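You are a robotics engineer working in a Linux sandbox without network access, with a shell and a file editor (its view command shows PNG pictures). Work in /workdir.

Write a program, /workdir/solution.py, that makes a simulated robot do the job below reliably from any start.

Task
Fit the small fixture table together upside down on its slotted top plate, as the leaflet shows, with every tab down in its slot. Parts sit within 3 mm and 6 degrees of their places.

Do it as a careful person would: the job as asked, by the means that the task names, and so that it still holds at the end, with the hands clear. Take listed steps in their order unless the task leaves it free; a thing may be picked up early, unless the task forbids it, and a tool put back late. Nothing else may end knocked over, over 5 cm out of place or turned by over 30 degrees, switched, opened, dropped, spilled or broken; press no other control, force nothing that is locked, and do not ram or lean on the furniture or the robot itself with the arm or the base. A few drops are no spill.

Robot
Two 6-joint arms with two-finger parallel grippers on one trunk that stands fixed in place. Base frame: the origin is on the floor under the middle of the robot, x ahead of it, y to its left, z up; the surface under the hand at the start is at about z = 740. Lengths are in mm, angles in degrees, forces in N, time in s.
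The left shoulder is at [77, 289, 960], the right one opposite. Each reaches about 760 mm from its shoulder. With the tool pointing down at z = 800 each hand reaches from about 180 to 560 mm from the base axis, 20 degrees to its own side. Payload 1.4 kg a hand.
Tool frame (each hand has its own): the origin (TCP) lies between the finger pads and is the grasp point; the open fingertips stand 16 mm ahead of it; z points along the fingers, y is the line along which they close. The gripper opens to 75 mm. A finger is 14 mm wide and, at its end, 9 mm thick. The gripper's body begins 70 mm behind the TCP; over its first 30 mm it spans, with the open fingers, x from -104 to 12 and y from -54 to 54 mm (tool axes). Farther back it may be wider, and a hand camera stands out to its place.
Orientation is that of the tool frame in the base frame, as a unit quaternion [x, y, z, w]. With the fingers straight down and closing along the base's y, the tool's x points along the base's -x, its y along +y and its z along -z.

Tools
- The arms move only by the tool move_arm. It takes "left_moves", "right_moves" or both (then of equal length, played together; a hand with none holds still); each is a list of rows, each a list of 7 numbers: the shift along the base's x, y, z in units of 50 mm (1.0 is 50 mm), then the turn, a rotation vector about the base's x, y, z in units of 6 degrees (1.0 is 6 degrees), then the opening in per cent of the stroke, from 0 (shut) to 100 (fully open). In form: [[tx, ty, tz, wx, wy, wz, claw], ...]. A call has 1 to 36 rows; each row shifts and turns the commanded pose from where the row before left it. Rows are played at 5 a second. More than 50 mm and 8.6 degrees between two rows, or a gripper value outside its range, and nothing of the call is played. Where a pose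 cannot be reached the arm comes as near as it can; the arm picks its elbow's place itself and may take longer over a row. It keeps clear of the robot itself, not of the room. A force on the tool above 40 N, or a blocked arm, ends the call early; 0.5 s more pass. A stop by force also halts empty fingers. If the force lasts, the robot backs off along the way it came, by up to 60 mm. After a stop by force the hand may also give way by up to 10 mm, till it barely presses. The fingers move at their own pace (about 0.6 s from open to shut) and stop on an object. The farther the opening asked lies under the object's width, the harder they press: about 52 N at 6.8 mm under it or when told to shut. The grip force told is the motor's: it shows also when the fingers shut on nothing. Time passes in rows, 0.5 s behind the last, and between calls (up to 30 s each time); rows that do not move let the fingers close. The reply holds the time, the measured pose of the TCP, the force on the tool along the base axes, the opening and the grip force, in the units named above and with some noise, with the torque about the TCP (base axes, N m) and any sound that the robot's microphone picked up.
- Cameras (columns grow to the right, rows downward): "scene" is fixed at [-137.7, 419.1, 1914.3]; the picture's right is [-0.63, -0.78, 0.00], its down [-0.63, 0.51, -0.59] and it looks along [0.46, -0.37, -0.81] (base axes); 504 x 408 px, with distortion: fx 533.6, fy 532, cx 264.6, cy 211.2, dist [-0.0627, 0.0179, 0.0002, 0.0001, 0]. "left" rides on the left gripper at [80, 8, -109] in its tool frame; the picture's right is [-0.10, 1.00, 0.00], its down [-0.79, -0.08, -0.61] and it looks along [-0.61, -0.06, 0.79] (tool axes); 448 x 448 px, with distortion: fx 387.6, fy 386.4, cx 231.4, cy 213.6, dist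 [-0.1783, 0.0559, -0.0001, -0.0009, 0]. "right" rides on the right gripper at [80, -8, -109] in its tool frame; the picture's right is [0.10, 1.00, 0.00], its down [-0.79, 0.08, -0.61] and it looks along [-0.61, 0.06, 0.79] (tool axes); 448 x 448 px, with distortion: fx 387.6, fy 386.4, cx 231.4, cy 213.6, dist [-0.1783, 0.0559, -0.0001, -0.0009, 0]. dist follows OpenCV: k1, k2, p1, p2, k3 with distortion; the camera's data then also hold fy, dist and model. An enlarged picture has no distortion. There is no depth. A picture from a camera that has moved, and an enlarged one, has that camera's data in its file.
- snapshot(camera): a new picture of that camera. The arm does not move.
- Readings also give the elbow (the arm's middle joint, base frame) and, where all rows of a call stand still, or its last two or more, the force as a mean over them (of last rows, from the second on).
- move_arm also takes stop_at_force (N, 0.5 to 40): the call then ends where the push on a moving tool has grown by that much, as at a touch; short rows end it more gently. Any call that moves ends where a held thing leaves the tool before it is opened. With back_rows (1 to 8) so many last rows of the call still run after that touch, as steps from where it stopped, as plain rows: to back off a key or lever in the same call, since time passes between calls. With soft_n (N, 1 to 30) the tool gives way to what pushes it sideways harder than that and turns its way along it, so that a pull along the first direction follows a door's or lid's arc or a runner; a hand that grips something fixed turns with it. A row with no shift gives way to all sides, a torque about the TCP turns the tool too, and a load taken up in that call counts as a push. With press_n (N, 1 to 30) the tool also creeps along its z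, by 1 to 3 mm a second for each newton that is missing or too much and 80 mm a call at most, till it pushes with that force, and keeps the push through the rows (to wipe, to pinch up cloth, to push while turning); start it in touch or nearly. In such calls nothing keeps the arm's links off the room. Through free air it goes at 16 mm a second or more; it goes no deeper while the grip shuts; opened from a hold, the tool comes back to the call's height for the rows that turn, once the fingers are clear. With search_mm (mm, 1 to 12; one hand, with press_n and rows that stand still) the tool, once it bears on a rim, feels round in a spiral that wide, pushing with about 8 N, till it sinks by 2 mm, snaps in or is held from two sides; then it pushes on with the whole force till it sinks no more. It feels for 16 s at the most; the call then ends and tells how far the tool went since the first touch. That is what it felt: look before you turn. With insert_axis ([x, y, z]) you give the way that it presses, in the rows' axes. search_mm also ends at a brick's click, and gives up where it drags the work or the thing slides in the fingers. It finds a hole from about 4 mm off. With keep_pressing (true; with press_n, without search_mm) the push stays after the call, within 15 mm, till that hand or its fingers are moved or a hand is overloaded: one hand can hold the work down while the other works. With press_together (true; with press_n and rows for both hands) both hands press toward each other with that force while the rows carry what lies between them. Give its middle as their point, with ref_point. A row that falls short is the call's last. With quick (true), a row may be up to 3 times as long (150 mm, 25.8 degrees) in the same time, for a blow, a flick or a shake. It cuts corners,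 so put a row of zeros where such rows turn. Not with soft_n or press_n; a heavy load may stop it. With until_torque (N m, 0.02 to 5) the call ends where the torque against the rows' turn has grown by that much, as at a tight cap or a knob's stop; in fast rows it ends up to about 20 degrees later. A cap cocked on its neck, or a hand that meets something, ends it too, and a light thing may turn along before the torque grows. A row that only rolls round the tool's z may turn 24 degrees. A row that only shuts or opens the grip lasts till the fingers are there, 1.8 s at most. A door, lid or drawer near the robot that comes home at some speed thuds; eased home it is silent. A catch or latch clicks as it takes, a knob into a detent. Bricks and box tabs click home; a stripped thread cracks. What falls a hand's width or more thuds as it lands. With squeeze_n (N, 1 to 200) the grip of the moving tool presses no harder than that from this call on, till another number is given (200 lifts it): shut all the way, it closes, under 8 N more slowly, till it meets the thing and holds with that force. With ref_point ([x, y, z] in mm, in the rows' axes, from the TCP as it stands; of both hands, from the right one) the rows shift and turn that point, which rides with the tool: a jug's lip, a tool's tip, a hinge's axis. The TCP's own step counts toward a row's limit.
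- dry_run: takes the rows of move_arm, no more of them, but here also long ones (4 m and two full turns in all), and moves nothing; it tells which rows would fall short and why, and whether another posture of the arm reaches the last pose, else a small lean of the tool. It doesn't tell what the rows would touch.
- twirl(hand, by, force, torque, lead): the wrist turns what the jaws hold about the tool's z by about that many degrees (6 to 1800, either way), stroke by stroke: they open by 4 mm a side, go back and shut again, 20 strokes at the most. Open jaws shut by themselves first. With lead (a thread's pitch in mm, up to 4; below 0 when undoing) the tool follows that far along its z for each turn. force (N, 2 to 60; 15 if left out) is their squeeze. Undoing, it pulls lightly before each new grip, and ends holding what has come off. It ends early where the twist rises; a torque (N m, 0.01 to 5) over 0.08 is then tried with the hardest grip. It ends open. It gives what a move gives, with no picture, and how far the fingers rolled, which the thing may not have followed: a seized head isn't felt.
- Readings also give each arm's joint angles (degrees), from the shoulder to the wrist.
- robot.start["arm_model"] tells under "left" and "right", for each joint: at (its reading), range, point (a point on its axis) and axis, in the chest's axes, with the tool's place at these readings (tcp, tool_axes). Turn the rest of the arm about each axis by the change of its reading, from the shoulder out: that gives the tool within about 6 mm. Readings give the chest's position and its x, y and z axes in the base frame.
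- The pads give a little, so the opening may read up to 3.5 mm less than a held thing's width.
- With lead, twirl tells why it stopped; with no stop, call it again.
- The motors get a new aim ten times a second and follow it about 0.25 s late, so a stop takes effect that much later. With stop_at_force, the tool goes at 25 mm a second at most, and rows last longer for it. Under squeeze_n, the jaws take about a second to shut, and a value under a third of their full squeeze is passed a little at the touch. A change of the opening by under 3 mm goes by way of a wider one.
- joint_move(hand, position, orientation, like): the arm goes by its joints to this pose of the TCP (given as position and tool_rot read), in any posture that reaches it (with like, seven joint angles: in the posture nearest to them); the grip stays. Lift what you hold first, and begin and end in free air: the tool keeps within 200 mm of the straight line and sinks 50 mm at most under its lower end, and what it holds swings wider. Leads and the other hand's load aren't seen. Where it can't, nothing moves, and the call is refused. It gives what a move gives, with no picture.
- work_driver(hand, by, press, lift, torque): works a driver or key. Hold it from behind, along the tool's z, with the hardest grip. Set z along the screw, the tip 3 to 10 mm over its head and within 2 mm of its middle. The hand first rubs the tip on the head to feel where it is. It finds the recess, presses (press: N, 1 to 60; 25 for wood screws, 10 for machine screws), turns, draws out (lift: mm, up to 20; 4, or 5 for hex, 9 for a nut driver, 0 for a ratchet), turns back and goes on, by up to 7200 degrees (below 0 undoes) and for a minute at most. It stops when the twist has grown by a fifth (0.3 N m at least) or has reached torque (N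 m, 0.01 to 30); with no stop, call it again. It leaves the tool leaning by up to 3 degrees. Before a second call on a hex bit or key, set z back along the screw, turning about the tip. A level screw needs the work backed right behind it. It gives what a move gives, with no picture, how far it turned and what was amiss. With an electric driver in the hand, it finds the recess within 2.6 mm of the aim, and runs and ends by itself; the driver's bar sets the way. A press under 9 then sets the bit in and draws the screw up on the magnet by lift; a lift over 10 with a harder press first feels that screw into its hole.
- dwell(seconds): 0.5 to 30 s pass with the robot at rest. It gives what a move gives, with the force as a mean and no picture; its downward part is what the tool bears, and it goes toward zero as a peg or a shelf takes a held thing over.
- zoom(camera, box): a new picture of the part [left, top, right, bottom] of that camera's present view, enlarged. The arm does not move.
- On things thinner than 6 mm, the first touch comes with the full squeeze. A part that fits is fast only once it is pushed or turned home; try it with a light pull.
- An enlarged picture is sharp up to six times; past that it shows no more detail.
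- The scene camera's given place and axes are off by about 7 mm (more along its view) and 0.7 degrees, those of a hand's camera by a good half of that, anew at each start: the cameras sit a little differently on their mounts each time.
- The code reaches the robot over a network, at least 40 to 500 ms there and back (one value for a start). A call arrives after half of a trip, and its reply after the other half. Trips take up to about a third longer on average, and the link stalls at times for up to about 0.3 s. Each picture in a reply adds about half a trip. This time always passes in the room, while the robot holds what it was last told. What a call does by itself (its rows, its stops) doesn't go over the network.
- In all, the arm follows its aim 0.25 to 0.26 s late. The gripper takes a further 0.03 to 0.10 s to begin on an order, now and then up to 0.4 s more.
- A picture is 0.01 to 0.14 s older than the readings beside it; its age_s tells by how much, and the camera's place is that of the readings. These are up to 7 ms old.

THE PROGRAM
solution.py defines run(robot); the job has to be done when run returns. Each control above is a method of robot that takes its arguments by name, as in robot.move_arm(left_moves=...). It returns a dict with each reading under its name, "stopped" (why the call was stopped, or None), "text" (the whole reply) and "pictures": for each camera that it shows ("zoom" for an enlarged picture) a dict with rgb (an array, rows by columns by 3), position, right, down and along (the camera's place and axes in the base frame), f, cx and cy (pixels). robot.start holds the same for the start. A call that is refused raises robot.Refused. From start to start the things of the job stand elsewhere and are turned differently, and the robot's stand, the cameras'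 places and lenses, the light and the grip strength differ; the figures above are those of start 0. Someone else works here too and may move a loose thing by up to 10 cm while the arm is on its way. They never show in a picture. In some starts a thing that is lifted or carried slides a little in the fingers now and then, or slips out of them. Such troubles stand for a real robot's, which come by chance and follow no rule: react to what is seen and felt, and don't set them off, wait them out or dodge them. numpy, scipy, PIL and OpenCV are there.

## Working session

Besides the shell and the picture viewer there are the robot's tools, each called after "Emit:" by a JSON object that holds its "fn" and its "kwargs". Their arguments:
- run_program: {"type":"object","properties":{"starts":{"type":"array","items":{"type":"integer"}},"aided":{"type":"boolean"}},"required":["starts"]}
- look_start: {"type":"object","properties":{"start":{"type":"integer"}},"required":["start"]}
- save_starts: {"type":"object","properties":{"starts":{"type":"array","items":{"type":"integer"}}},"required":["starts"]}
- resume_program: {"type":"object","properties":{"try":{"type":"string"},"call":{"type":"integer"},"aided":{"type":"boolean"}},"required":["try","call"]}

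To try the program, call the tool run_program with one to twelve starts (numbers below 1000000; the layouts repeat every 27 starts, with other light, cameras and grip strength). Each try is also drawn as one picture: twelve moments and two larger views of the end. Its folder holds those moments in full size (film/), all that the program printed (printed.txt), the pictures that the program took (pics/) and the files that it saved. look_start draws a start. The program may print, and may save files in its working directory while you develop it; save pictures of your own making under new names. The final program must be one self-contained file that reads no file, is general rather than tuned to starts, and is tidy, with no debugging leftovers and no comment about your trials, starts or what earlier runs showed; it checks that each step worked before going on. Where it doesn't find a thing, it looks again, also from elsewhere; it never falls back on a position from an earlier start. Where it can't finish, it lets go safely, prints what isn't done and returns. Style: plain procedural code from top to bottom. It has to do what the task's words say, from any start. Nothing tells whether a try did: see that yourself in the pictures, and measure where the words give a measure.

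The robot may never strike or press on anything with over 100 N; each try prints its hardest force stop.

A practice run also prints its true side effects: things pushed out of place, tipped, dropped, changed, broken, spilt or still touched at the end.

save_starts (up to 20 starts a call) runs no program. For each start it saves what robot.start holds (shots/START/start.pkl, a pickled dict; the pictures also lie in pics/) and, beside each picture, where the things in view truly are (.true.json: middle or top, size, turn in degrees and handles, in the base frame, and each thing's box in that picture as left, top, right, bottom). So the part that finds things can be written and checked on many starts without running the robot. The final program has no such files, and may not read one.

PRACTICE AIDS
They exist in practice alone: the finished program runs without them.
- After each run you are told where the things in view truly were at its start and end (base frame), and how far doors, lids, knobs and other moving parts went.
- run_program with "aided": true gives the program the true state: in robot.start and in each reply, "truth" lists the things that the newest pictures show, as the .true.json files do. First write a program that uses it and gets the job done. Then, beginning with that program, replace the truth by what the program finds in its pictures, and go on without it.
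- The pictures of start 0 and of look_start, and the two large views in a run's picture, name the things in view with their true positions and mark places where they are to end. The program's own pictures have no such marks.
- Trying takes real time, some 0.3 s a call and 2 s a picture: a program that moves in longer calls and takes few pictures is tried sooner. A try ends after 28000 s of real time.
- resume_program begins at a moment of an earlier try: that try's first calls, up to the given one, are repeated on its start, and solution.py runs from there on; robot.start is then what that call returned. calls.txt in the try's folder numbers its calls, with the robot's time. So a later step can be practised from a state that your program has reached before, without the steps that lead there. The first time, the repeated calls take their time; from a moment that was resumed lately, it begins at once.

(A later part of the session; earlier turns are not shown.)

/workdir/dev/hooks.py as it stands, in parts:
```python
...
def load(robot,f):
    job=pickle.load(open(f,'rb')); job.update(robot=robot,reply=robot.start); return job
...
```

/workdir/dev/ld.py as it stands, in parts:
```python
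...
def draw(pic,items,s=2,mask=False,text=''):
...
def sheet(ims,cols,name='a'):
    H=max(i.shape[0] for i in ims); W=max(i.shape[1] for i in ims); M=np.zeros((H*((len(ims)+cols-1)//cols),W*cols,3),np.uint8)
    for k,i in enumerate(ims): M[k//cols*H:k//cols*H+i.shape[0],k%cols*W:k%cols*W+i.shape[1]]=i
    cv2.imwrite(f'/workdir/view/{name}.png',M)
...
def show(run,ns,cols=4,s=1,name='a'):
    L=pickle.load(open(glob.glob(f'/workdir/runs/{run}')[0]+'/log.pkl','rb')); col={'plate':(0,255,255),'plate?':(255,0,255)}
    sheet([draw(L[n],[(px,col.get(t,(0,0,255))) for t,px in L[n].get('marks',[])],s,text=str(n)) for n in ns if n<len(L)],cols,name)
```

Emit:
{"fn": "run_program", "kwargs": {"starts": [3,9,22,7,8,10]}}

```text
start 3: the program ran to its end; ended at 1000 s after 464 calls; force stops 0; side effects: none; picture: runs/029_start3/film.png
truly, at the start (base frame, mm): long rib middle [454.0, 357.0, 767.0], turned 0.0 degrees; long rib middle [454.0, 311.0, 767.0], turned 0.0 degrees; cross rib middle [494.0, -75.0, 767.0], turned 0.0 degrees; cross rib middle [494.0, -115.0, 767.0], turned 0.0 degrees; cross rib middle [494.0, -155.0, 767.0], turned 0.0 degrees; cross rib middle [494.0, -195.0, 767.0], turned 0.0 degrees; long apron middle [454.0, 449.0, 767.0], turned 0.0 degrees; long apron middle [454.0, 403.0, 767.0], turned 0.0 degrees; short apron middle [494.0, -235.0, 767.0], turned 0.0 degrees; short apron middle [494.0, -275.0, 767.0], turned 0.0 degrees; square leg middle [369.0, -117.0, 785.0], turned 4.0 degrees; square leg middle [307.0, 100.0, 785.0], turned -69.0 degrees; square leg middle [289.0, 41.0, 785.0], turned -138.0 degrees; square leg middle [368.0, -62.0, 785.0], turned 28.0 degrees; drive roll middle [359.0, -525.0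, 746.0], turned -90.0 degrees; slotted top plate middle [439.0, 110.0, 743.0], turned -90.0 degrees
truly, at the end (base frame, mm): long rib middle [478.0, 110.0, 761.0], turned -90.0 degrees; long rib middle [400.0, 110.0, 761.0], turned -90.0 degrees; cross rib middle [439.0, 188.0, 761.0], turned 0.0 degrees; cross rib middle [439.0, 32.0, 761.0], turned 0.0 degrees; cross rib middle [439.0, 84.0, 761.0], turned 0.0 degrees; cross rib middle [439.0, 136.0, 761.0], turned 0.0 degrees; long apron middle [363.0, 110.0, 761.0], turned -90.0 degrees; long apron middle [515.0, 110.0, 761.0], turned -90.0 degrees; short apron middle [439.0, 226.0, 761.0], turned 0.0 degrees; short apron middle [439.0, -6.0, 761.0], turned 0.0 degrees; square leg middle [497.0, 12.0, 791.0], turned 90.0 degrees; square leg middle [496.0, 207.0, 791.0], turned -90.0 degrees; square leg middle [382.0, 207.0, 791.0], turned -90.0 degrees; square leg middle [381.0, 12.0, 791.0], turned 0.0 degrees; drive roll middle [359.0, -525.0, 746.0], turned -90.0 degrees; drive roll middle [359.0, -605.0, 746.0], turned -90.0 degrees
208 s: the left arm was stopped: stopped in row 11 (left hand): the held thing left the tool; the commanded pose is now the measured one
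402 s: the right arm was stopped: stopped in row 10 (right hand): the held thing left the tool; the commanded pose is now the measured one
The table is put together.

start 9: the program ran to its end; ended at 1618 s after 706 calls; force stops 0; side effects: none; picture: runs/029_start9/film.png
truly, at the start (base frame, mm): long rib middle [504.0, 307.0, 767.0], turned 0.0 degrees; long rib middle [504.0, 261.0, 767.0], turned 0.0 degrees; cross rib middle [544.0, -125.0, 767.0], turned 0.0 degrees; cross rib middle [544.0, -165.0, 767.0], turned 0.0 degrees; cross rib middle [544.0, -205.0, 767.0], turned 0.0 degrees; cross rib middle [544.0, -245.0, 767.0], turned 0.0 degrees; long apron middle [504.0, 399.0, 767.0], turned 0.0 degrees; long apron middle [504.0, 353.0, 767.0], turned 0.0 degrees; short apron middle [544.0, -285.0, 767.0], turned 0.0 degrees; short apron middle [544.0, -325.0, 767.0], turned 0.0 degrees; square leg middle [423.0, -155.0, 785.0], turned 143.0 degrees; square leg middle [335.0, -299.0, 785.0], turned -117.0 degrees; square leg middle [369.0, -42.0, 785.0], turned 95.0 degrees; square leg middle [413.0, -364.0, 785.0], turned -135.0 degrees; drive roll middle [409.0, -575.0, 746.0], turned -90.0 degrees; drive roll middle [409.0, -655.0, 746.0], turned -90.0 degrees
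truly, at the end (base frame, mm): long rib middle [528.0, 60.0, 761.0], turned -90.0 degrees; long rib middle [450.0, 60.0, 761.0], turned -90.0 degrees; cross rib middle [489.0, -18.0, 761.0], turned 0.0 degrees; cross rib middle [489.0, 86.0, 761.0], turned 0.0 degrees; cross rib middle [489.0, 139.0, 761.0], turned 0.0 degrees; cross rib middle [489.0, 34.0, 761.0], turned 0.0 degrees; long apron middle [565.0, 60.0, 761.0], turned -90.0 degrees; long apron middle [413.0, 60.0, 761.0], turned -90.0 degrees; short apron middle [489.0, -56.0, 761.0], turned 0.0 degrees; short apron middle [489.0, 176.0, 761.0], turned 0.0 degrees; square leg middle [546.0, 157.0, 791.0], turned -180.0 degrees; square leg middle [547.0, -37.0, 791.0], turned -90.0 degrees; square leg middle [431.0, 157.0, 791.0], turned 180.0 degrees; square leg middle [432.0, -38.0, 791.0], turned -90.0 degrees; drive roll middle [409.0, -575.0, 746.0], turned -90.0 degrees; drive roll middle [409.0, -655.0, 746.0], turned -90.0 degrees
560 s: the plate is not where it was
1148 s: the plate is not where it was
1236 s: a leg is not where it was
1329 s: the right arm was stopped: stopped in row 9 (right hand): the held thing left the tool; the commanded pose is now the measured one
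1354 s: the right arm was stopped: stopped in row 9 (right hand): the held thing left the tool; the commanded pose is now the measured one
1401 s: the plate is not where it was
The table is put together.

start 22: the program ran to its end; ended at 2516 s after 1215 calls; force stops 0; side effects: ft leg0 on the floor; picture: runs/029_start22/film.png
truly, at the start (base frame, mm): long rib middle [504.0, 357.0, 767.0], turned 0.0 degrees; long rib middle [504.0, 311.0, 767.0], turned 0.0 degrees; cross rib middle [544.0, -75.0, 767.0], turned 0.0 degrees; cross rib middle [544.0, -115.0, 767.0], turned 0.0 degrees; cross rib middle [544.0, -155.0, 767.0], turned 0.0 degrees; cross rib middle [544.0, -195.0, 767.0], turned 0.0 degrees; long apron middle [504.0, 449.0, 767.0], turned 0.0 degrees; long apron middle [504.0, 403.0, 767.0], turned 0.0 degrees; short apron middle [544.0, -235.0, 767.0], turned 0.0 degrees; short apron middle [544.0, -275.0, 767.0], turned 0.0 degrees; square leg middle [614.0, -13.0, 785.0], turned -76.0 degrees; square leg middle [354.0, -194.0, 785.0], turned 26.0 degrees; square leg middle [439.0, -332.0, 785.0], turned 141.0 degrees; square leg middle [321.0, 17.0, 785.0], turned -70.0 degrees; drive roll middle [409.0, -525.0, 746.0], turned -90.0 degrees; slotted top plate middle [489.0, 110.0, 743.0], turned -90.0 degrees
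truly, at the end (base frame, mm): long rib middle [528.0, 110.0, 761.0], turned -90.0 degrees; long rib middle [451.0, 110.0, 761.0], turned -90.0 degrees; cross rib middle [490.0, 189.0, 761.0], turned 0.0 degrees; cross rib middle [490.0, 136.0, 761.0], turned 0.0 degrees; cross rib middle [489.0, 84.0, 761.0], turned 0.0 degrees; cross rib middle [489.0, 32.0, 761.0], turned 0.0 degrees; long apron middle [565.0, 110.0, 761.0], turned -90.0 degrees; long apron middle [413.0, 110.0, 761.0], turned -90.0 degrees; short apron middle [490.0, 226.0, 761.0], turned 0.0 degrees; short apron middle [489.0, -6.0, 761.0], turned 0.0 degrees; square leg middle [433.0, 207.0, 791.0], turned 90.0 degrees; square leg middle [431.0, 12.0, 791.0], turned 180.0 degrees; square leg middle [547.0, 207.0, 791.0], turned 0.0 degrees; drive roll middle [409.0, -525.0, 746.0], turned -90.0 degrees; drive roll middle [409.0, -605.0, 746.0], turned -90.0 degrees; pressure arm middle [496.0, -550.0, 754.0], turned -86.0 degrees
788 s: the plate is not where it was
1036 s: no leg is to be seen
1143 s: no leg is to be seen
1278 s: no leg is to be seen
1414 s: no leg is to be seen
1552 s: no leg is to be seen
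1684 s: no leg is to be seen
1815 s: no leg is to be seen
1947 s: no leg is to be seen
2074 s: no leg is to be seen
2210 s: no leg is to be seen
2346 s: no leg is to be seen
2480 s: no leg is to be seen
Not fitted: leg

start 7: the program ran to its end; ended at 2461 s after 1177 calls; force stops 0; side effects: ft leg0 on the floor; picture: runs/029_start7/film.png
truly, at the start (base frame, mm): long rib middle [504.0, 257.0, 767.0], turned 0.0 degrees; long rib middle [504.0, 211.0, 767.0], turned 0.0 degrees; cross rib middle [544.0, -175.0, 767.0], turned 0.0 degrees; cross rib middle [544.0, -215.0, 767.0], turned 0.0 degrees; cross rib middle [544.0, -255.0, 767.0], turned 0.0 degrees; cross rib middle [544.0, -295.0, 767.0], turned 0.0 degrees; long apron middle [504.0, 349.0, 767.0], turned 0.0 degrees; long apron middle [504.0, 303.0, 767.0], turned 0.0 degrees; short apron middle [544.0, -335.0, 767.0], turned 0.0 degrees; short apron middle [544.0, -375.0, 767.0], turned 0.0 degrees; square leg middle [612.0, -55.0, 785.0], turned -148.0 degrees; square leg middle [400.0, -402.0, 785.0], turned 91.0 degrees; square leg middle [412.0, -296.0, 785.0], turned -82.0 degrees; square leg middle [383.0, -237.0, 785.0], turned 76.0 degrees; slotted top plate middle [489.0, 10.0, 743.0], turned -90.0 degrees; drive roll middle [409.0, -625.0, 746.0], turned -90.0 degrees
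truly, at the end (base frame, mm): long rib middle [450.0, 10.0, 761.0], turned -90.0 degrees; long rib middle [528.0, 10.0, 761.0], turned -90.0 degrees; cross rib middle [489.0, 89.0, 761.0], turned 0.0 degrees; cross rib middle [489.0, 36.0, 761.0], turned 0.0 degrees; cross rib middle [489.0, -16.0, 761.0], turned 0.0 degrees; cross rib middle [489.0, -68.0, 761.0], turned 0.0 degrees; long apron middle [565.0, 10.0, 761.0], turned -90.0 degrees; long apron middle [413.0, 10.0, 761.0], turned -90.0 degrees; short apron middle [489.0, -106.0, 761.0], turned 0.0 degrees; short apron middle [489.0, 126.0, 761.0], turned 0.0 degrees; square leg middle [431.0, -88.0, 791.0], turned 90.0 degrees; square leg middle [547.0, -88.0, 791.0], turned 0.0 degrees; square leg middle [547.0, 107.0, 791.0], turned 180.0 degrees; drive roll middle [409.0, -625.0, 746.0], turned -90.0 degrees; drive roll middle [409.0, -705.0, 746.0], turned -90.0 degrees; pressure arm middle [496.0, -650.0, 754.0], turned -86.0 degrees
818 s: a leg is not where it was
924 s: the plate is not where it was
1044 s: no leg is to be seen
1181 s: no leg is to be seen
1319 s: no leg is to be seen
1457 s: no leg is to be seen
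1599 s: no leg is to be seen
1735 s: no leg is to be seen
1876 s: no leg is to be seen
2009 s: no leg is to be seen
2148 s: no leg is to be seen
2290 s: no leg is to be seen
2426 s: no leg is to be seen
Not fitted: leg

start 8: the program ran to its end; ended at 2146 s after 1013 calls; force stops 0; side effects: none; picture: runs/029_start8/film.png
truly, at the start (base frame, mm): long rib middle [454.0, 407.0, 767.0], turned 0.0 degrees; long rib middle [454.0, 361.0, 767.0], turned 0.0 degrees; cross rib middle [494.0, -25.0, 767.0], turned 0.0 degrees; cross rib middle [494.0, -65.0, 767.0], turned 0.0 degrees; cross rib middle [494.0, -105.0, 767.0], turned 0.0 degrees; cross rib middle [494.0, -145.0, 767.0], turned 0.0 degrees; long apron middle [454.0, 499.0, 767.0], turned 0.0 degrees; long apron middle [454.0, 453.0, 767.0], turned 0.0 degrees; short apron middle [494.0, -185.0, 767.0], turned 0.0 degrees; short apron middle [494.0, -225.0, 767.0], turned 0.0 degrees; square leg middle [364.0, -245.0, 785.0], turned -39.0 degrees; square leg middle [455.0, -329.0, 785.0], turned 15.0 degrees; square leg middle [361.0, -96.0, 785.0], turned 85.0 degrees; square leg middle [288.0, 52.0, 785.0], turned 33.0 degrees; drive roll middle [359.0, -475.0, 746.0], turned -90.0 degrees; slotted top plate middle [439.0, 160.0, 743.0], turned -90.0 degrees
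truly, at the end (base frame, mm): long rib middle [478.0, 160.0, 761.0], turned -90.0 degrees; long rib middle [401.0, 160.0, 761.0], turned -90.0 degrees; cross rib middle [439.0, 239.0, 761.0], turned 0.0 degrees; cross rib middle [439.0, 186.0, 761.0], turned 0.0 degrees; cross rib middle [439.0, 134.0, 761.0], turned 0.0 degrees; cross rib middle [439.0, 82.0, 761.0], turned 0.0 degrees; long apron middle [363.0, 160.0, 761.0], turned -90.0 degrees; long apron middle [515.0, 160.0, 761.0], turned -90.0 degrees; short apron middle [439.0, 44.0, 761.0], turned 0.0 degrees; short apron middle [439.0, 276.0, 761.0], turned 0.0 degrees; square leg middle [381.0, 62.0, 791.0], turned 0.0 degrees; square leg middle [284.0, -476.0, 756.0], turned -134.0 degrees; square leg middle [496.0, 257.0, 791.0], turned -180.0 degrees; square leg middle [382.0, 257.0, 791.0], turned 90.0 degrees; drive roll middle [359.0, -475.0, 746.0], turned -90.0 degrees; drive roll middle [359.0, -555.0, 746.0], turned -90.0 degrees
817 s: the plate is not where it was
1061 s: no leg is to be seen
1167 s: no leg is to be seen
1272 s: a leg is not where it was
1323 s: no way was found to bring a leg to its seat
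1394 s: no way was found to bring a leg to its seat
1462 s: no way was found to bring a leg to its seat
1600 s: no leg is to be seen
1735 s: no leg is to be seen
1840 s: a leg is not where it was
1920 s: a leg is not where it was
1998 s: a leg is not where it was
2110 s: no leg is to be seen
Not fitted: leg

start 10: the program ran to its end; ended at 1052 s after 435 calls; force stops 0; side effects: none; picture: runs/029_start10/film.png
truly, at the start (base frame, mm): long rib middle [404.0, 307.0, 767.0], turned 0.0 degrees; long rib middle [404.0, 261.0, 767.0], turned 0.0 degrees; cross rib middle [444.0, -125.0, 767.0], turned 0.0 degrees; cross rib middle [444.0, -165.0, 767.0], turned 0.0 degrees; cross rib middle [444.0, -205.0, 767.0], turned 0.0 degrees; cross rib middle [444.0, -245.0, 767.0], turned 0.0 degrees; long apron middle [404.0, 399.0, 767.0], turned 0.0 degrees; long apron middle [404.0, 353.0, 767.0], turned 0.0 degrees; short apron middle [444.0, -285.0, 767.0], turned 0.0 degrees; short apron middle [444.0, -325.0, 767.0], turned 0.0 degrees; square leg middle [310.0, -172.0, 785.0], turned -164.0 degrees; square leg middle [387.0, -424.0, 785.0], turned -91.0 degrees; square leg middle [241.0, -240.0, 785.0], turned -92.0 degrees; square leg middle [287.0, -331.0, 785.0], turned 158.0 degrees; slotted top plate middle [389.0, 60.0, 743.0], turned -90.0 degrees; leaflet middle [674.0, -51.0, 873.0], turned -89.0 degrees
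truly, at the end (base frame, mm): long rib middle [428.0, 60.0, 761.0], turned -90.0 degrees; long rib middle [351.0, 60.0, 761.0], turned -90.0 degrees; cross rib middle [389.0, 86.0, 761.0], turned 0.0 degrees; cross rib middle [389.0, 34.0, 761.0], turned 0.0 degrees; cross rib middle [389.0, -18.0, 761.0], turned 0.0 degrees; cross rib middle [389.0, 138.0, 761.0], turned 0.0 degrees; long apron middle [465.0, 60.0, 761.0], turned -90.0 degrees; long apron middle [313.0, 60.0, 761.0], turned -90.0 degrees; short apron middle [389.0, -56.0, 761.0], turned 0.0 degrees; short apron middle [389.0, 176.0, 761.0], turned 0.0 degrees; square leg middle [447.0, 157.0, 791.0], turned -90.0 degrees; square leg middle [446.0, -38.0, 791.0], turned -90.0 degrees; square leg middle [332.0, 157.0, 791.0], turned 0.0 degrees; square leg middle [331.0, -38.0, 791.0], turned -180.0 degrees; drive roll middle [309.0, -575.0, 746.0], turned -90.0 degrees; pressure arm middle [396.0, -600.0, 754.0], turned -86.0 degrees
The table is put together.
```

```bash
cd /workdir; for s in 22 7 8; do echo == $s; grep -B16 -A10 -m1 "MISHAP  the plate" runs/029_start$s/log.txt | cut -c1-140; done
```

```text
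== 22
 766.2 held #92 0.75 72 [ 1.1 -0.4  0.6 -0.2  0.1  0. ]
 771.6 held #93 0.85 82 [-0.8  0.3 -2.3  0.   0.7  0. ]
 771.6 plate? #93 0.90 28 [ 1.5 -7.5 -0.1 -0.  -0.   0. ] [2.  1.1 1.7]
 771.6 plate? #93 0.90 28 [ 1.1 -7.8  0.3  0.  -0.   0. ] [2.2 1.2 1.8]
 776.2 held #94 0.85 82 [-0.9 -0.   0.   0.   0.   0. ]
 776.2 plate? #94 0.89 73 [-0.6 -3.2  1.  -0.1  0.  -0.2] [1.3 0.6 1. ]
 776.2 plate? #94 0.88 72 [-0.8 -3.2  1.1 -0.1 -0.  -0.3] [1.3 0.7 1. ]
 780.6 held #95 0.86 83 [-0.3  0.2  0.  -0.   0.   0. ]
 780.6 plate? #95 0.89 106 [ 0.9 -2.2  0.1 -0.1  0.  -0.3] [1.1 0.4 0.8]
 780.6 plate? #95 0.91 108 [ 0.5 -2.1  0.1 -0.1 -0.  -0.4] [1.2 0.4 0.8]
 784.5 held #96 0.83 80 [-0.1 -0.3  0.   0.   0.   0. ]
 784.5 plate? #96 0.90 124 [ 1.5 -3.3  0.3 -0.1 -0.  -0.3] [1.  0.5 0.8]
 784.5 plate? #96 0.90 124 [ 1.4 -3.1  0.3 -0.1 -0.  -0.4] [1.  0.5 0.8]
 787.8 held #97 0.80 77 [-0.4  0.1  0.   0.   0.  -0. ]
 787.8 plate? #97 0.82 144 [ 2.1 -2.   0.3 -0.1  0.1 -0.3] [0.8 0.5 0.8]
 787.8 plate? #97 0.71 131 [ 6.2 -2.   0.6 -0.2 -0.1 -0.4] [0.8 0.5 0.8]
 787.8 MISHAP  the plate is not where it was
 796.1   feel  [0. 0. 0. 0. 0. 0.] -> [-3.3 -1.4 -0.7 -0.2  0.7  0.1]
---- call 417
 910.2 MOVE  leg left (28, 0.0) [ 346.8 -195.6] [429.  205.9] seat 
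 950.2 inspect #130 leg 1.00 [ 1.1 -1.6  0.   0.   0.   0.5] [ 0.   0.  -0.2 -0.1  0.  -0. ]
 953.4 there #131 0.80 [ 0.1 -0.9 -0.4  0.  -0.1  1.1]
 956.0 above  [ 1.9 -2.4  7.6 -0.6 -0.3 -0.3]
 958.1 grasp  [-1.  -0.7  2.3  0.  -0.1  0.1] 31.0
 958.1 held #132 0.70 76 [-1.2 -0.1  0.2  0.  -0.3  0.2]
 966.1 held #133 0.73 79 [-0.   0.1  0.  -0.   0.   0.1]
 966.1 plate #133 0.89 222 [ 0.9  0.3 -0.4  0.1  0.1  0. ] [0.2 0.1 0.3]
== 7
 900.5 grasp  [-0.8 -0.7  0.9  0.   0.1  0.1] 31.2
 900.5 held #123 0.59 57 [-0.4 -0.9  2.6  0.1 -0.6 -0. ]
 906.8 held #124 0.78 75 [ 1.   1.1 -3.6 -0.   1.6  0.1]
 906.8 plate? #124 0.50 9 [-0.2  6.5  1.3 -0.  -0.   0.1] [5.  2.2 1.8]
 911.5 held #125 0.77 74 [-0.3  0.1  0.  -0.   0.   0.1]
 911.5 plate? #125 0.94 60 [-3.8  0.5  1.2 -0.  -0.  -0.2] [0.4 1.  0.7]
 911.5 plate? #125 0.94 60 [-3.8  0.7  1.1 -0.  -0.  -0.3] [0.4 1.1 0.8]
 916.2 held #126 0.75 72 [ 0.  -0.1 -0.  -0.   0.   0.1]
 916.2 plate? #126 0.91 75 [-2.1  1.4  0.4  0.1  0.1  0.2] [0.5 1.2 0.8]
 916.2 plate? #126 0.90 74 [-1.8  1.3  0.3  0.1  0.1  0.5] [0.4 1.2 0.8]
 920.3 held #127 0.79 76 [-1.1  0.2  0.1 -0.   0.   0.1]
 920.3 plate? #127 0.95 69 [-3.8 -0.   2.1  0.1 -0.  -0. ] [0.8 1.4 1.2]
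 920.3 plate? #127 0.95 69 [-4.1 -0.1  2.2  0.1 -0.  -0.1] [0.9 1.5 1.2]
 923.7 held #128 0.78 75 [-1.6  0.   0.1  0.   0.1  0.1]
 923.7 plate? #128 0.99 84 [-3.4  0.4  2.4  0.  -0.   0.1] [0.8 1.5 1.2]
 923.7 plate? #128 0.96 82 [-3.2  0.2  2.5  0.  -0.   0.3] [1.  1.6 1.2]
 923.7 MISHAP  the plate is not where it was
 931.6   feel  [0. 0. 0. 0. 0. 0.] -> [-5.7  0.8 -1.7  0.2  0.8  0.2]
1044.4 MISHAP  no leg is to be seen
1181.2 MISHAP  no leg is to be seen
1319.4 MISHAP  no leg is to be seen
1456.6 MISHAP  no leg is to be seen
1598.6 MISHAP  no leg is to be seen
1734.8 MISHAP  no leg is to be seen
1876.0 MISHAP  no leg is to be seen
2008.9 MISHAP  no leg is to be seen
2148.2 MISHAP  no leg is to be seen
== 8
 793.6 held #94 0.75 72 [-0.8  0.3  2.2 -0.1  0.9  0.1]
 800.3 held #95 0.84 81 [-0.1  0.   0.1 -0.   0.   0. ]
 800.3 plate? #95 0.97 36 [ 2.6 -1.9  0.3  0.   0.  -0.2] [1.8 1.  1.7]
 800.3 plate? #95 0.97 36 [ 2.8 -1.8  0.1  0.  -0.  -0.2] [2.  1.1 1.8]
 805.1 held #96 0.84 81 [-0. -0. -0. -0. -0.  0.]
 805.1 plate? #96 0.88 80 [ 1.1 -1.4  0.3 -0.  -0.1 -0.1] [1.  0.4 0.8]
 805.1 plate? #96 0.91 83 [ 1.  -1.4  0.4 -0.  -0.1 -0.2] [1.  0.4 0.9]
 809.3 held #97 0.83 80 [ 0.  -0.  -0.  -0.  -0.1  0. ]
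 809.3 plate? #97 0.95 121 [ 1.7 -1.9  0.4 -0.  -0.1 -0.2] [0.9 0.3 0.7]
 809.3 plate? #97 0.95 121 [ 1.6 -1.9  0.4 -0.  -0.1 -0.2] [0.9 0.4 0.8]
 813.1 held #98 0.81 78 [ 0.  0. -0. -0.  0.  0.]
 813.1 plate? #98 0.95 141 [ 1.2 -1.2  0.8 -0.  -0.1 -0.1] [0.8 0.4 0.8]
 813.1 plate? #98 0.95 141 [ 1.2 -1.2  0.8 -0.1 -0.1 -0.2] [0.9 0.4 0.8]
 816.7 held #99 0.81 78 [ 0.  -0.  -0.  -0.  -0.1  0. ]
 816.7 plate? #99 0.91 187 [ 0.8 -1.3  1.  -0.1 -0.  -0.2] [0.6 0.4 0.8]
 816.7 plate? #99 0.91 187 [ 0.8 -1.2  1.  -0.1 -0.  -0.2] [0.6 0.4 0.8]
 816.7 MISHAP  the plate is not where it was
 826.4   feel  [0. 0. 0. 0. 0. 0.] -> [-4.4  0.9  1.4  0.3  0.6 -0. ]
---- call 425
 933.4 MOVE  leg left (20, 0.0) [ 268.4 -108.7] [380.9 254.9] seat 
 973.8 inspect #132 leg 0.85 [ 0.6 -0.8  0.   0.   0.   0.1] [ 0.  -0.  -0.3 -0.1 -0.   0. ]
 977.0 there #133 0.84 [ 0.1 -0.5  0.5 -0.  -0.  -0.3]
 979.6 above  [-0.4 -0.9  3.1 -0.1  0.  -0.1]
 981.8 grasp  [-0.5  1.2  0.3  0.   0.1 -0.2] 31.4
 981.8 held #134 0.74 80 [ 1.9 -0.4  0.2  0.   0.2 -0. ]
 989.6 held #135 0.79 85 [-2.3  0.3  0.9  0.  -0.3 -0.2]
 989.6 plate #135 0.97 311 [ 0.4  0.1  0.6  0.1  0.  -0.1] [0.2 0.1 0.2]
```

```bash
cd /workdir; python3 -c "
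exec(open('dev/ld.py').read())
L=pickle.load(open('runs/029_start22/log.pkl','rb')); print([round(p['opening'],1) for p in L[96:118]])
L=pickle.load(open('runs/029_start7/log.pkl','rb')); print([round(p['opening'],1) for p in L[127:148]])
show('029_start22',[93,94,95,97,98,99],3,1)
"; grep -n MISHAP runs/029_start9/log.txt runs/029_start7/log.txt | head -8 | cut -c1-120; grep -B8 -A3 "818.* MISHAP" runs/029_start7/log.txt | cut -c1-140;  grep -B14 -A3 "560.* MISHAP" runs/029_start9/log.txt | cut -c1-140; grep -B6 -A3 "123[56].* MISHAP" runs/029_start9/log.txt | cut -c1-140
```

```text
[30.9, 30.9, 31.1, 31.1, 31.1, 31.1, 31.1, 31.1, 31.1, 31.0, 0.1, 0.1, 0.1, 0.1, 0.1, 0.1, 0.1, 0.1, 75.1, 75.1, 75.1, 75.1]
[31.2, 31.2, 30.8, 30.8, 30.8, 30.8, 30.8, 30.8, 30.8, 30.8, 0.1, 0.1, 0.1, 0.1, 0.1, 0.1, 0.1, 0.1, 74.6, 74.6, 74.6]
runs/029_start9/log.txt:148: 560.0 MISHAP  the plate is not where it was
runs/029_start9/log.txt:357:1147.7 MISHAP  the plate is not where it was
runs/029_start9/log.txt:361:1236.4 MISHAP  a leg is not where it was
runs/029_start9/log.txt:369:1328.6 MISHAP  the right arm was stopped: stopped in row 9 (right hand): the held thing left
runs/029_start9/log.txt:377:1354.0 MISHAP  the right arm was stopped: stopped in row 9 (right hand): the held thing left
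runs/029_start9/log.txt:399:1400.6 MISHAP  the plate is not where it was
runs/029_start7/log.txt:268: 818.2 MISHAP  a leg is not where it was
runs/029_start7/log.txt:290: 923.7 MISHAP  the plate is not where it was
 803.9   feel  [0. 0. 0. 0. 0. 0.] -> [-0.7 -1.1 -0.7  0.2  0.3 -0.3]
 803.9 plate #101 0.94 163 [-1.   0.2  0.3  0.   0.2  0. ] [0.2 0.1 0.2]
 803.9 held #101 0.74 80 [ 0.4  0.  -0.1 -0.  -0.6 -0. ]
 803.9   SEEN  [ 1.2 -0.4 -0.7 -0.1 -0.7 -0.3]
 811.5 plate #102 0.95 409 [ 0.7 -0.6  1.  -0.   0.  -0.2] [0.2 0.1 0.4]
 811.5 seat #102 0.98 94 [ 0.3  0.3 -1.  -0.   0.1 -0. ]
---- call 365
 811.5 MOVE  leg right (35, 0.0) [611.6 -42.4] [428.1 115.9] seat 
 818.2 MISHAP  a leg is not where it was
---- call 404
 868.3 MOVE  leg right (42, 0.0) [613.1 -43.2] [428.1 115.9] seat 
 891.9 inspect #121 leg 0.78 [ -0.3   2.7   0.    0.    0.  -11.5] [-0.  -0.   0.5 -0.  -0.  -0.1]
 513.3   SEEN  [-0.3  0.1  2.7 -0.4 -0.1 -0. ]
 521.8 plate #64 0.96 395 [-0.2  1.2  0.3 -0.   0.1  0. ] [0.1 0.1 0.2]
 521.8 seat #64 1.00 76 [ 0.1 -0.1  0.3  0.   0.1 -0. ]
---- call 216
 521.8 MOVE  long apron left (48, 0.0) [508.7 404.3] [573.8  63.4] seat 
 536.3 inspect #65 long apron 0.97 [ 1. -1.  0.  0.  0.  0.] [-0.5  0.1  0.3 -0.  -0.1  0.3]
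 542.9 above  [-0.1  0.   2.9  0.2  0.2 -0.2]
 545.1 grasp  [-1.1 -0.6 -0.4 -0.1  0.3  0. ] 4.4
 545.1 held #66 0.68 104 [-0.  -1.2  0.3 -0.1  0.3 -0.3]
 552.0 held #67 0.81 123 [ 0.   0.1  0.1 -0.   0.  -0.1]
 555.9 held #68 0.79 120 [ 0.   0.1  0.1 -0.  -0.   0.1]
 555.9 plate? #68 0.81 50 [-1.6 -2.9 -1.8  0.  -0.   0.1] [0.2 1.1 0.6]
 555.9 plate? #68 0.86 56 [-1.6 -8.4 -1.9 -0.  -0.1  0.1] [0.2 1.  0.5]
 560.0 held #69 0.81 123 [ 0.   0.1  0.1 -0.  -0.   0. ]
 560.0 MISHAP  the plate is not where it was
 569.1   feel  [0. 0. 8. 0. 0. 0.] -> [-5.4 -0.3  3.6  0.1  1.3  0.1]
 570.7   feel  [ 0.  -0.3  0.   0.   0.   0. ] -> [-1.6 -0.2  2.1  0.1  0.3  0.1]
---- call 269
1147.7 plate? #142 0.95 96 [-2.4  1.9  1.7 -0.1 -0.1  0.2] [0.8 1.3 1.1]
1147.7 plate? #142 0.94 95 [-2.1  1.9  1.6 -0.1 -0.1  0.3] [1.  1.3 1.2]
1147.7 MISHAP  the plate is not where it was
1158.3   feel  [0. 0. 0. 0. 0. 0.] -> [-4.9 -1.1  0.  -0.2  0.8  0.2]
---- call 532
1211.3 MOVE  leg left (20, 0.0) [393.1 180.3] [439.2 159.6] seat 
1236.4 MISHAP  a leg is not where it was
---- call 571
1287.6 MOVE  leg right (42, 0.0) [ 402.8 -188.7] [439.2 159.6] seat 
1315.8 inspect #177 leg 1.00 [ 0.6  0.4  0.   0.   0.  -0.2] [ 0.   0.   0.  -0.  -0.1 -0. ]
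```

View /workdir/view/a.png

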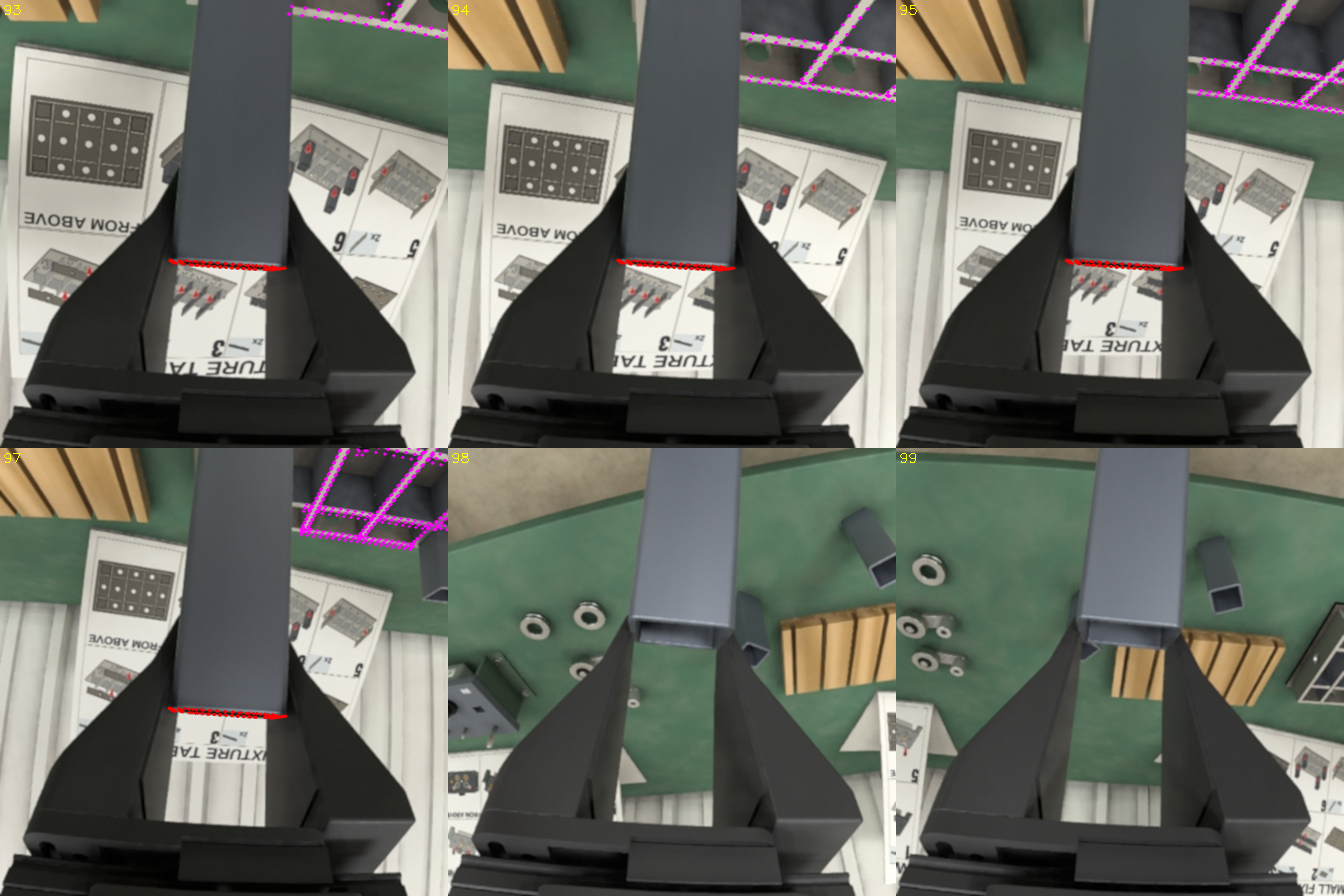

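```bash
cd /workdir; python3 -c "
exec(open('dev/ld.py').read())
L=pickle.load(open('runs/029_start9/log.pkl','rb')); M=pickle.load(open('runs/029_start7/log.pkl','rb'))
col={'plate':(0,255,255),'plate?':(255,0,255)}
sheet([draw(p,[(px,col.get(t,(0,0,255))) for t,px in p.get('marks',[])],1,text=str(p['n'])) for p in [L[67],L[68],L[69],L[159],M[103],M[104],M[121],M[122]]],4)
"
```

```text
(no output)
```

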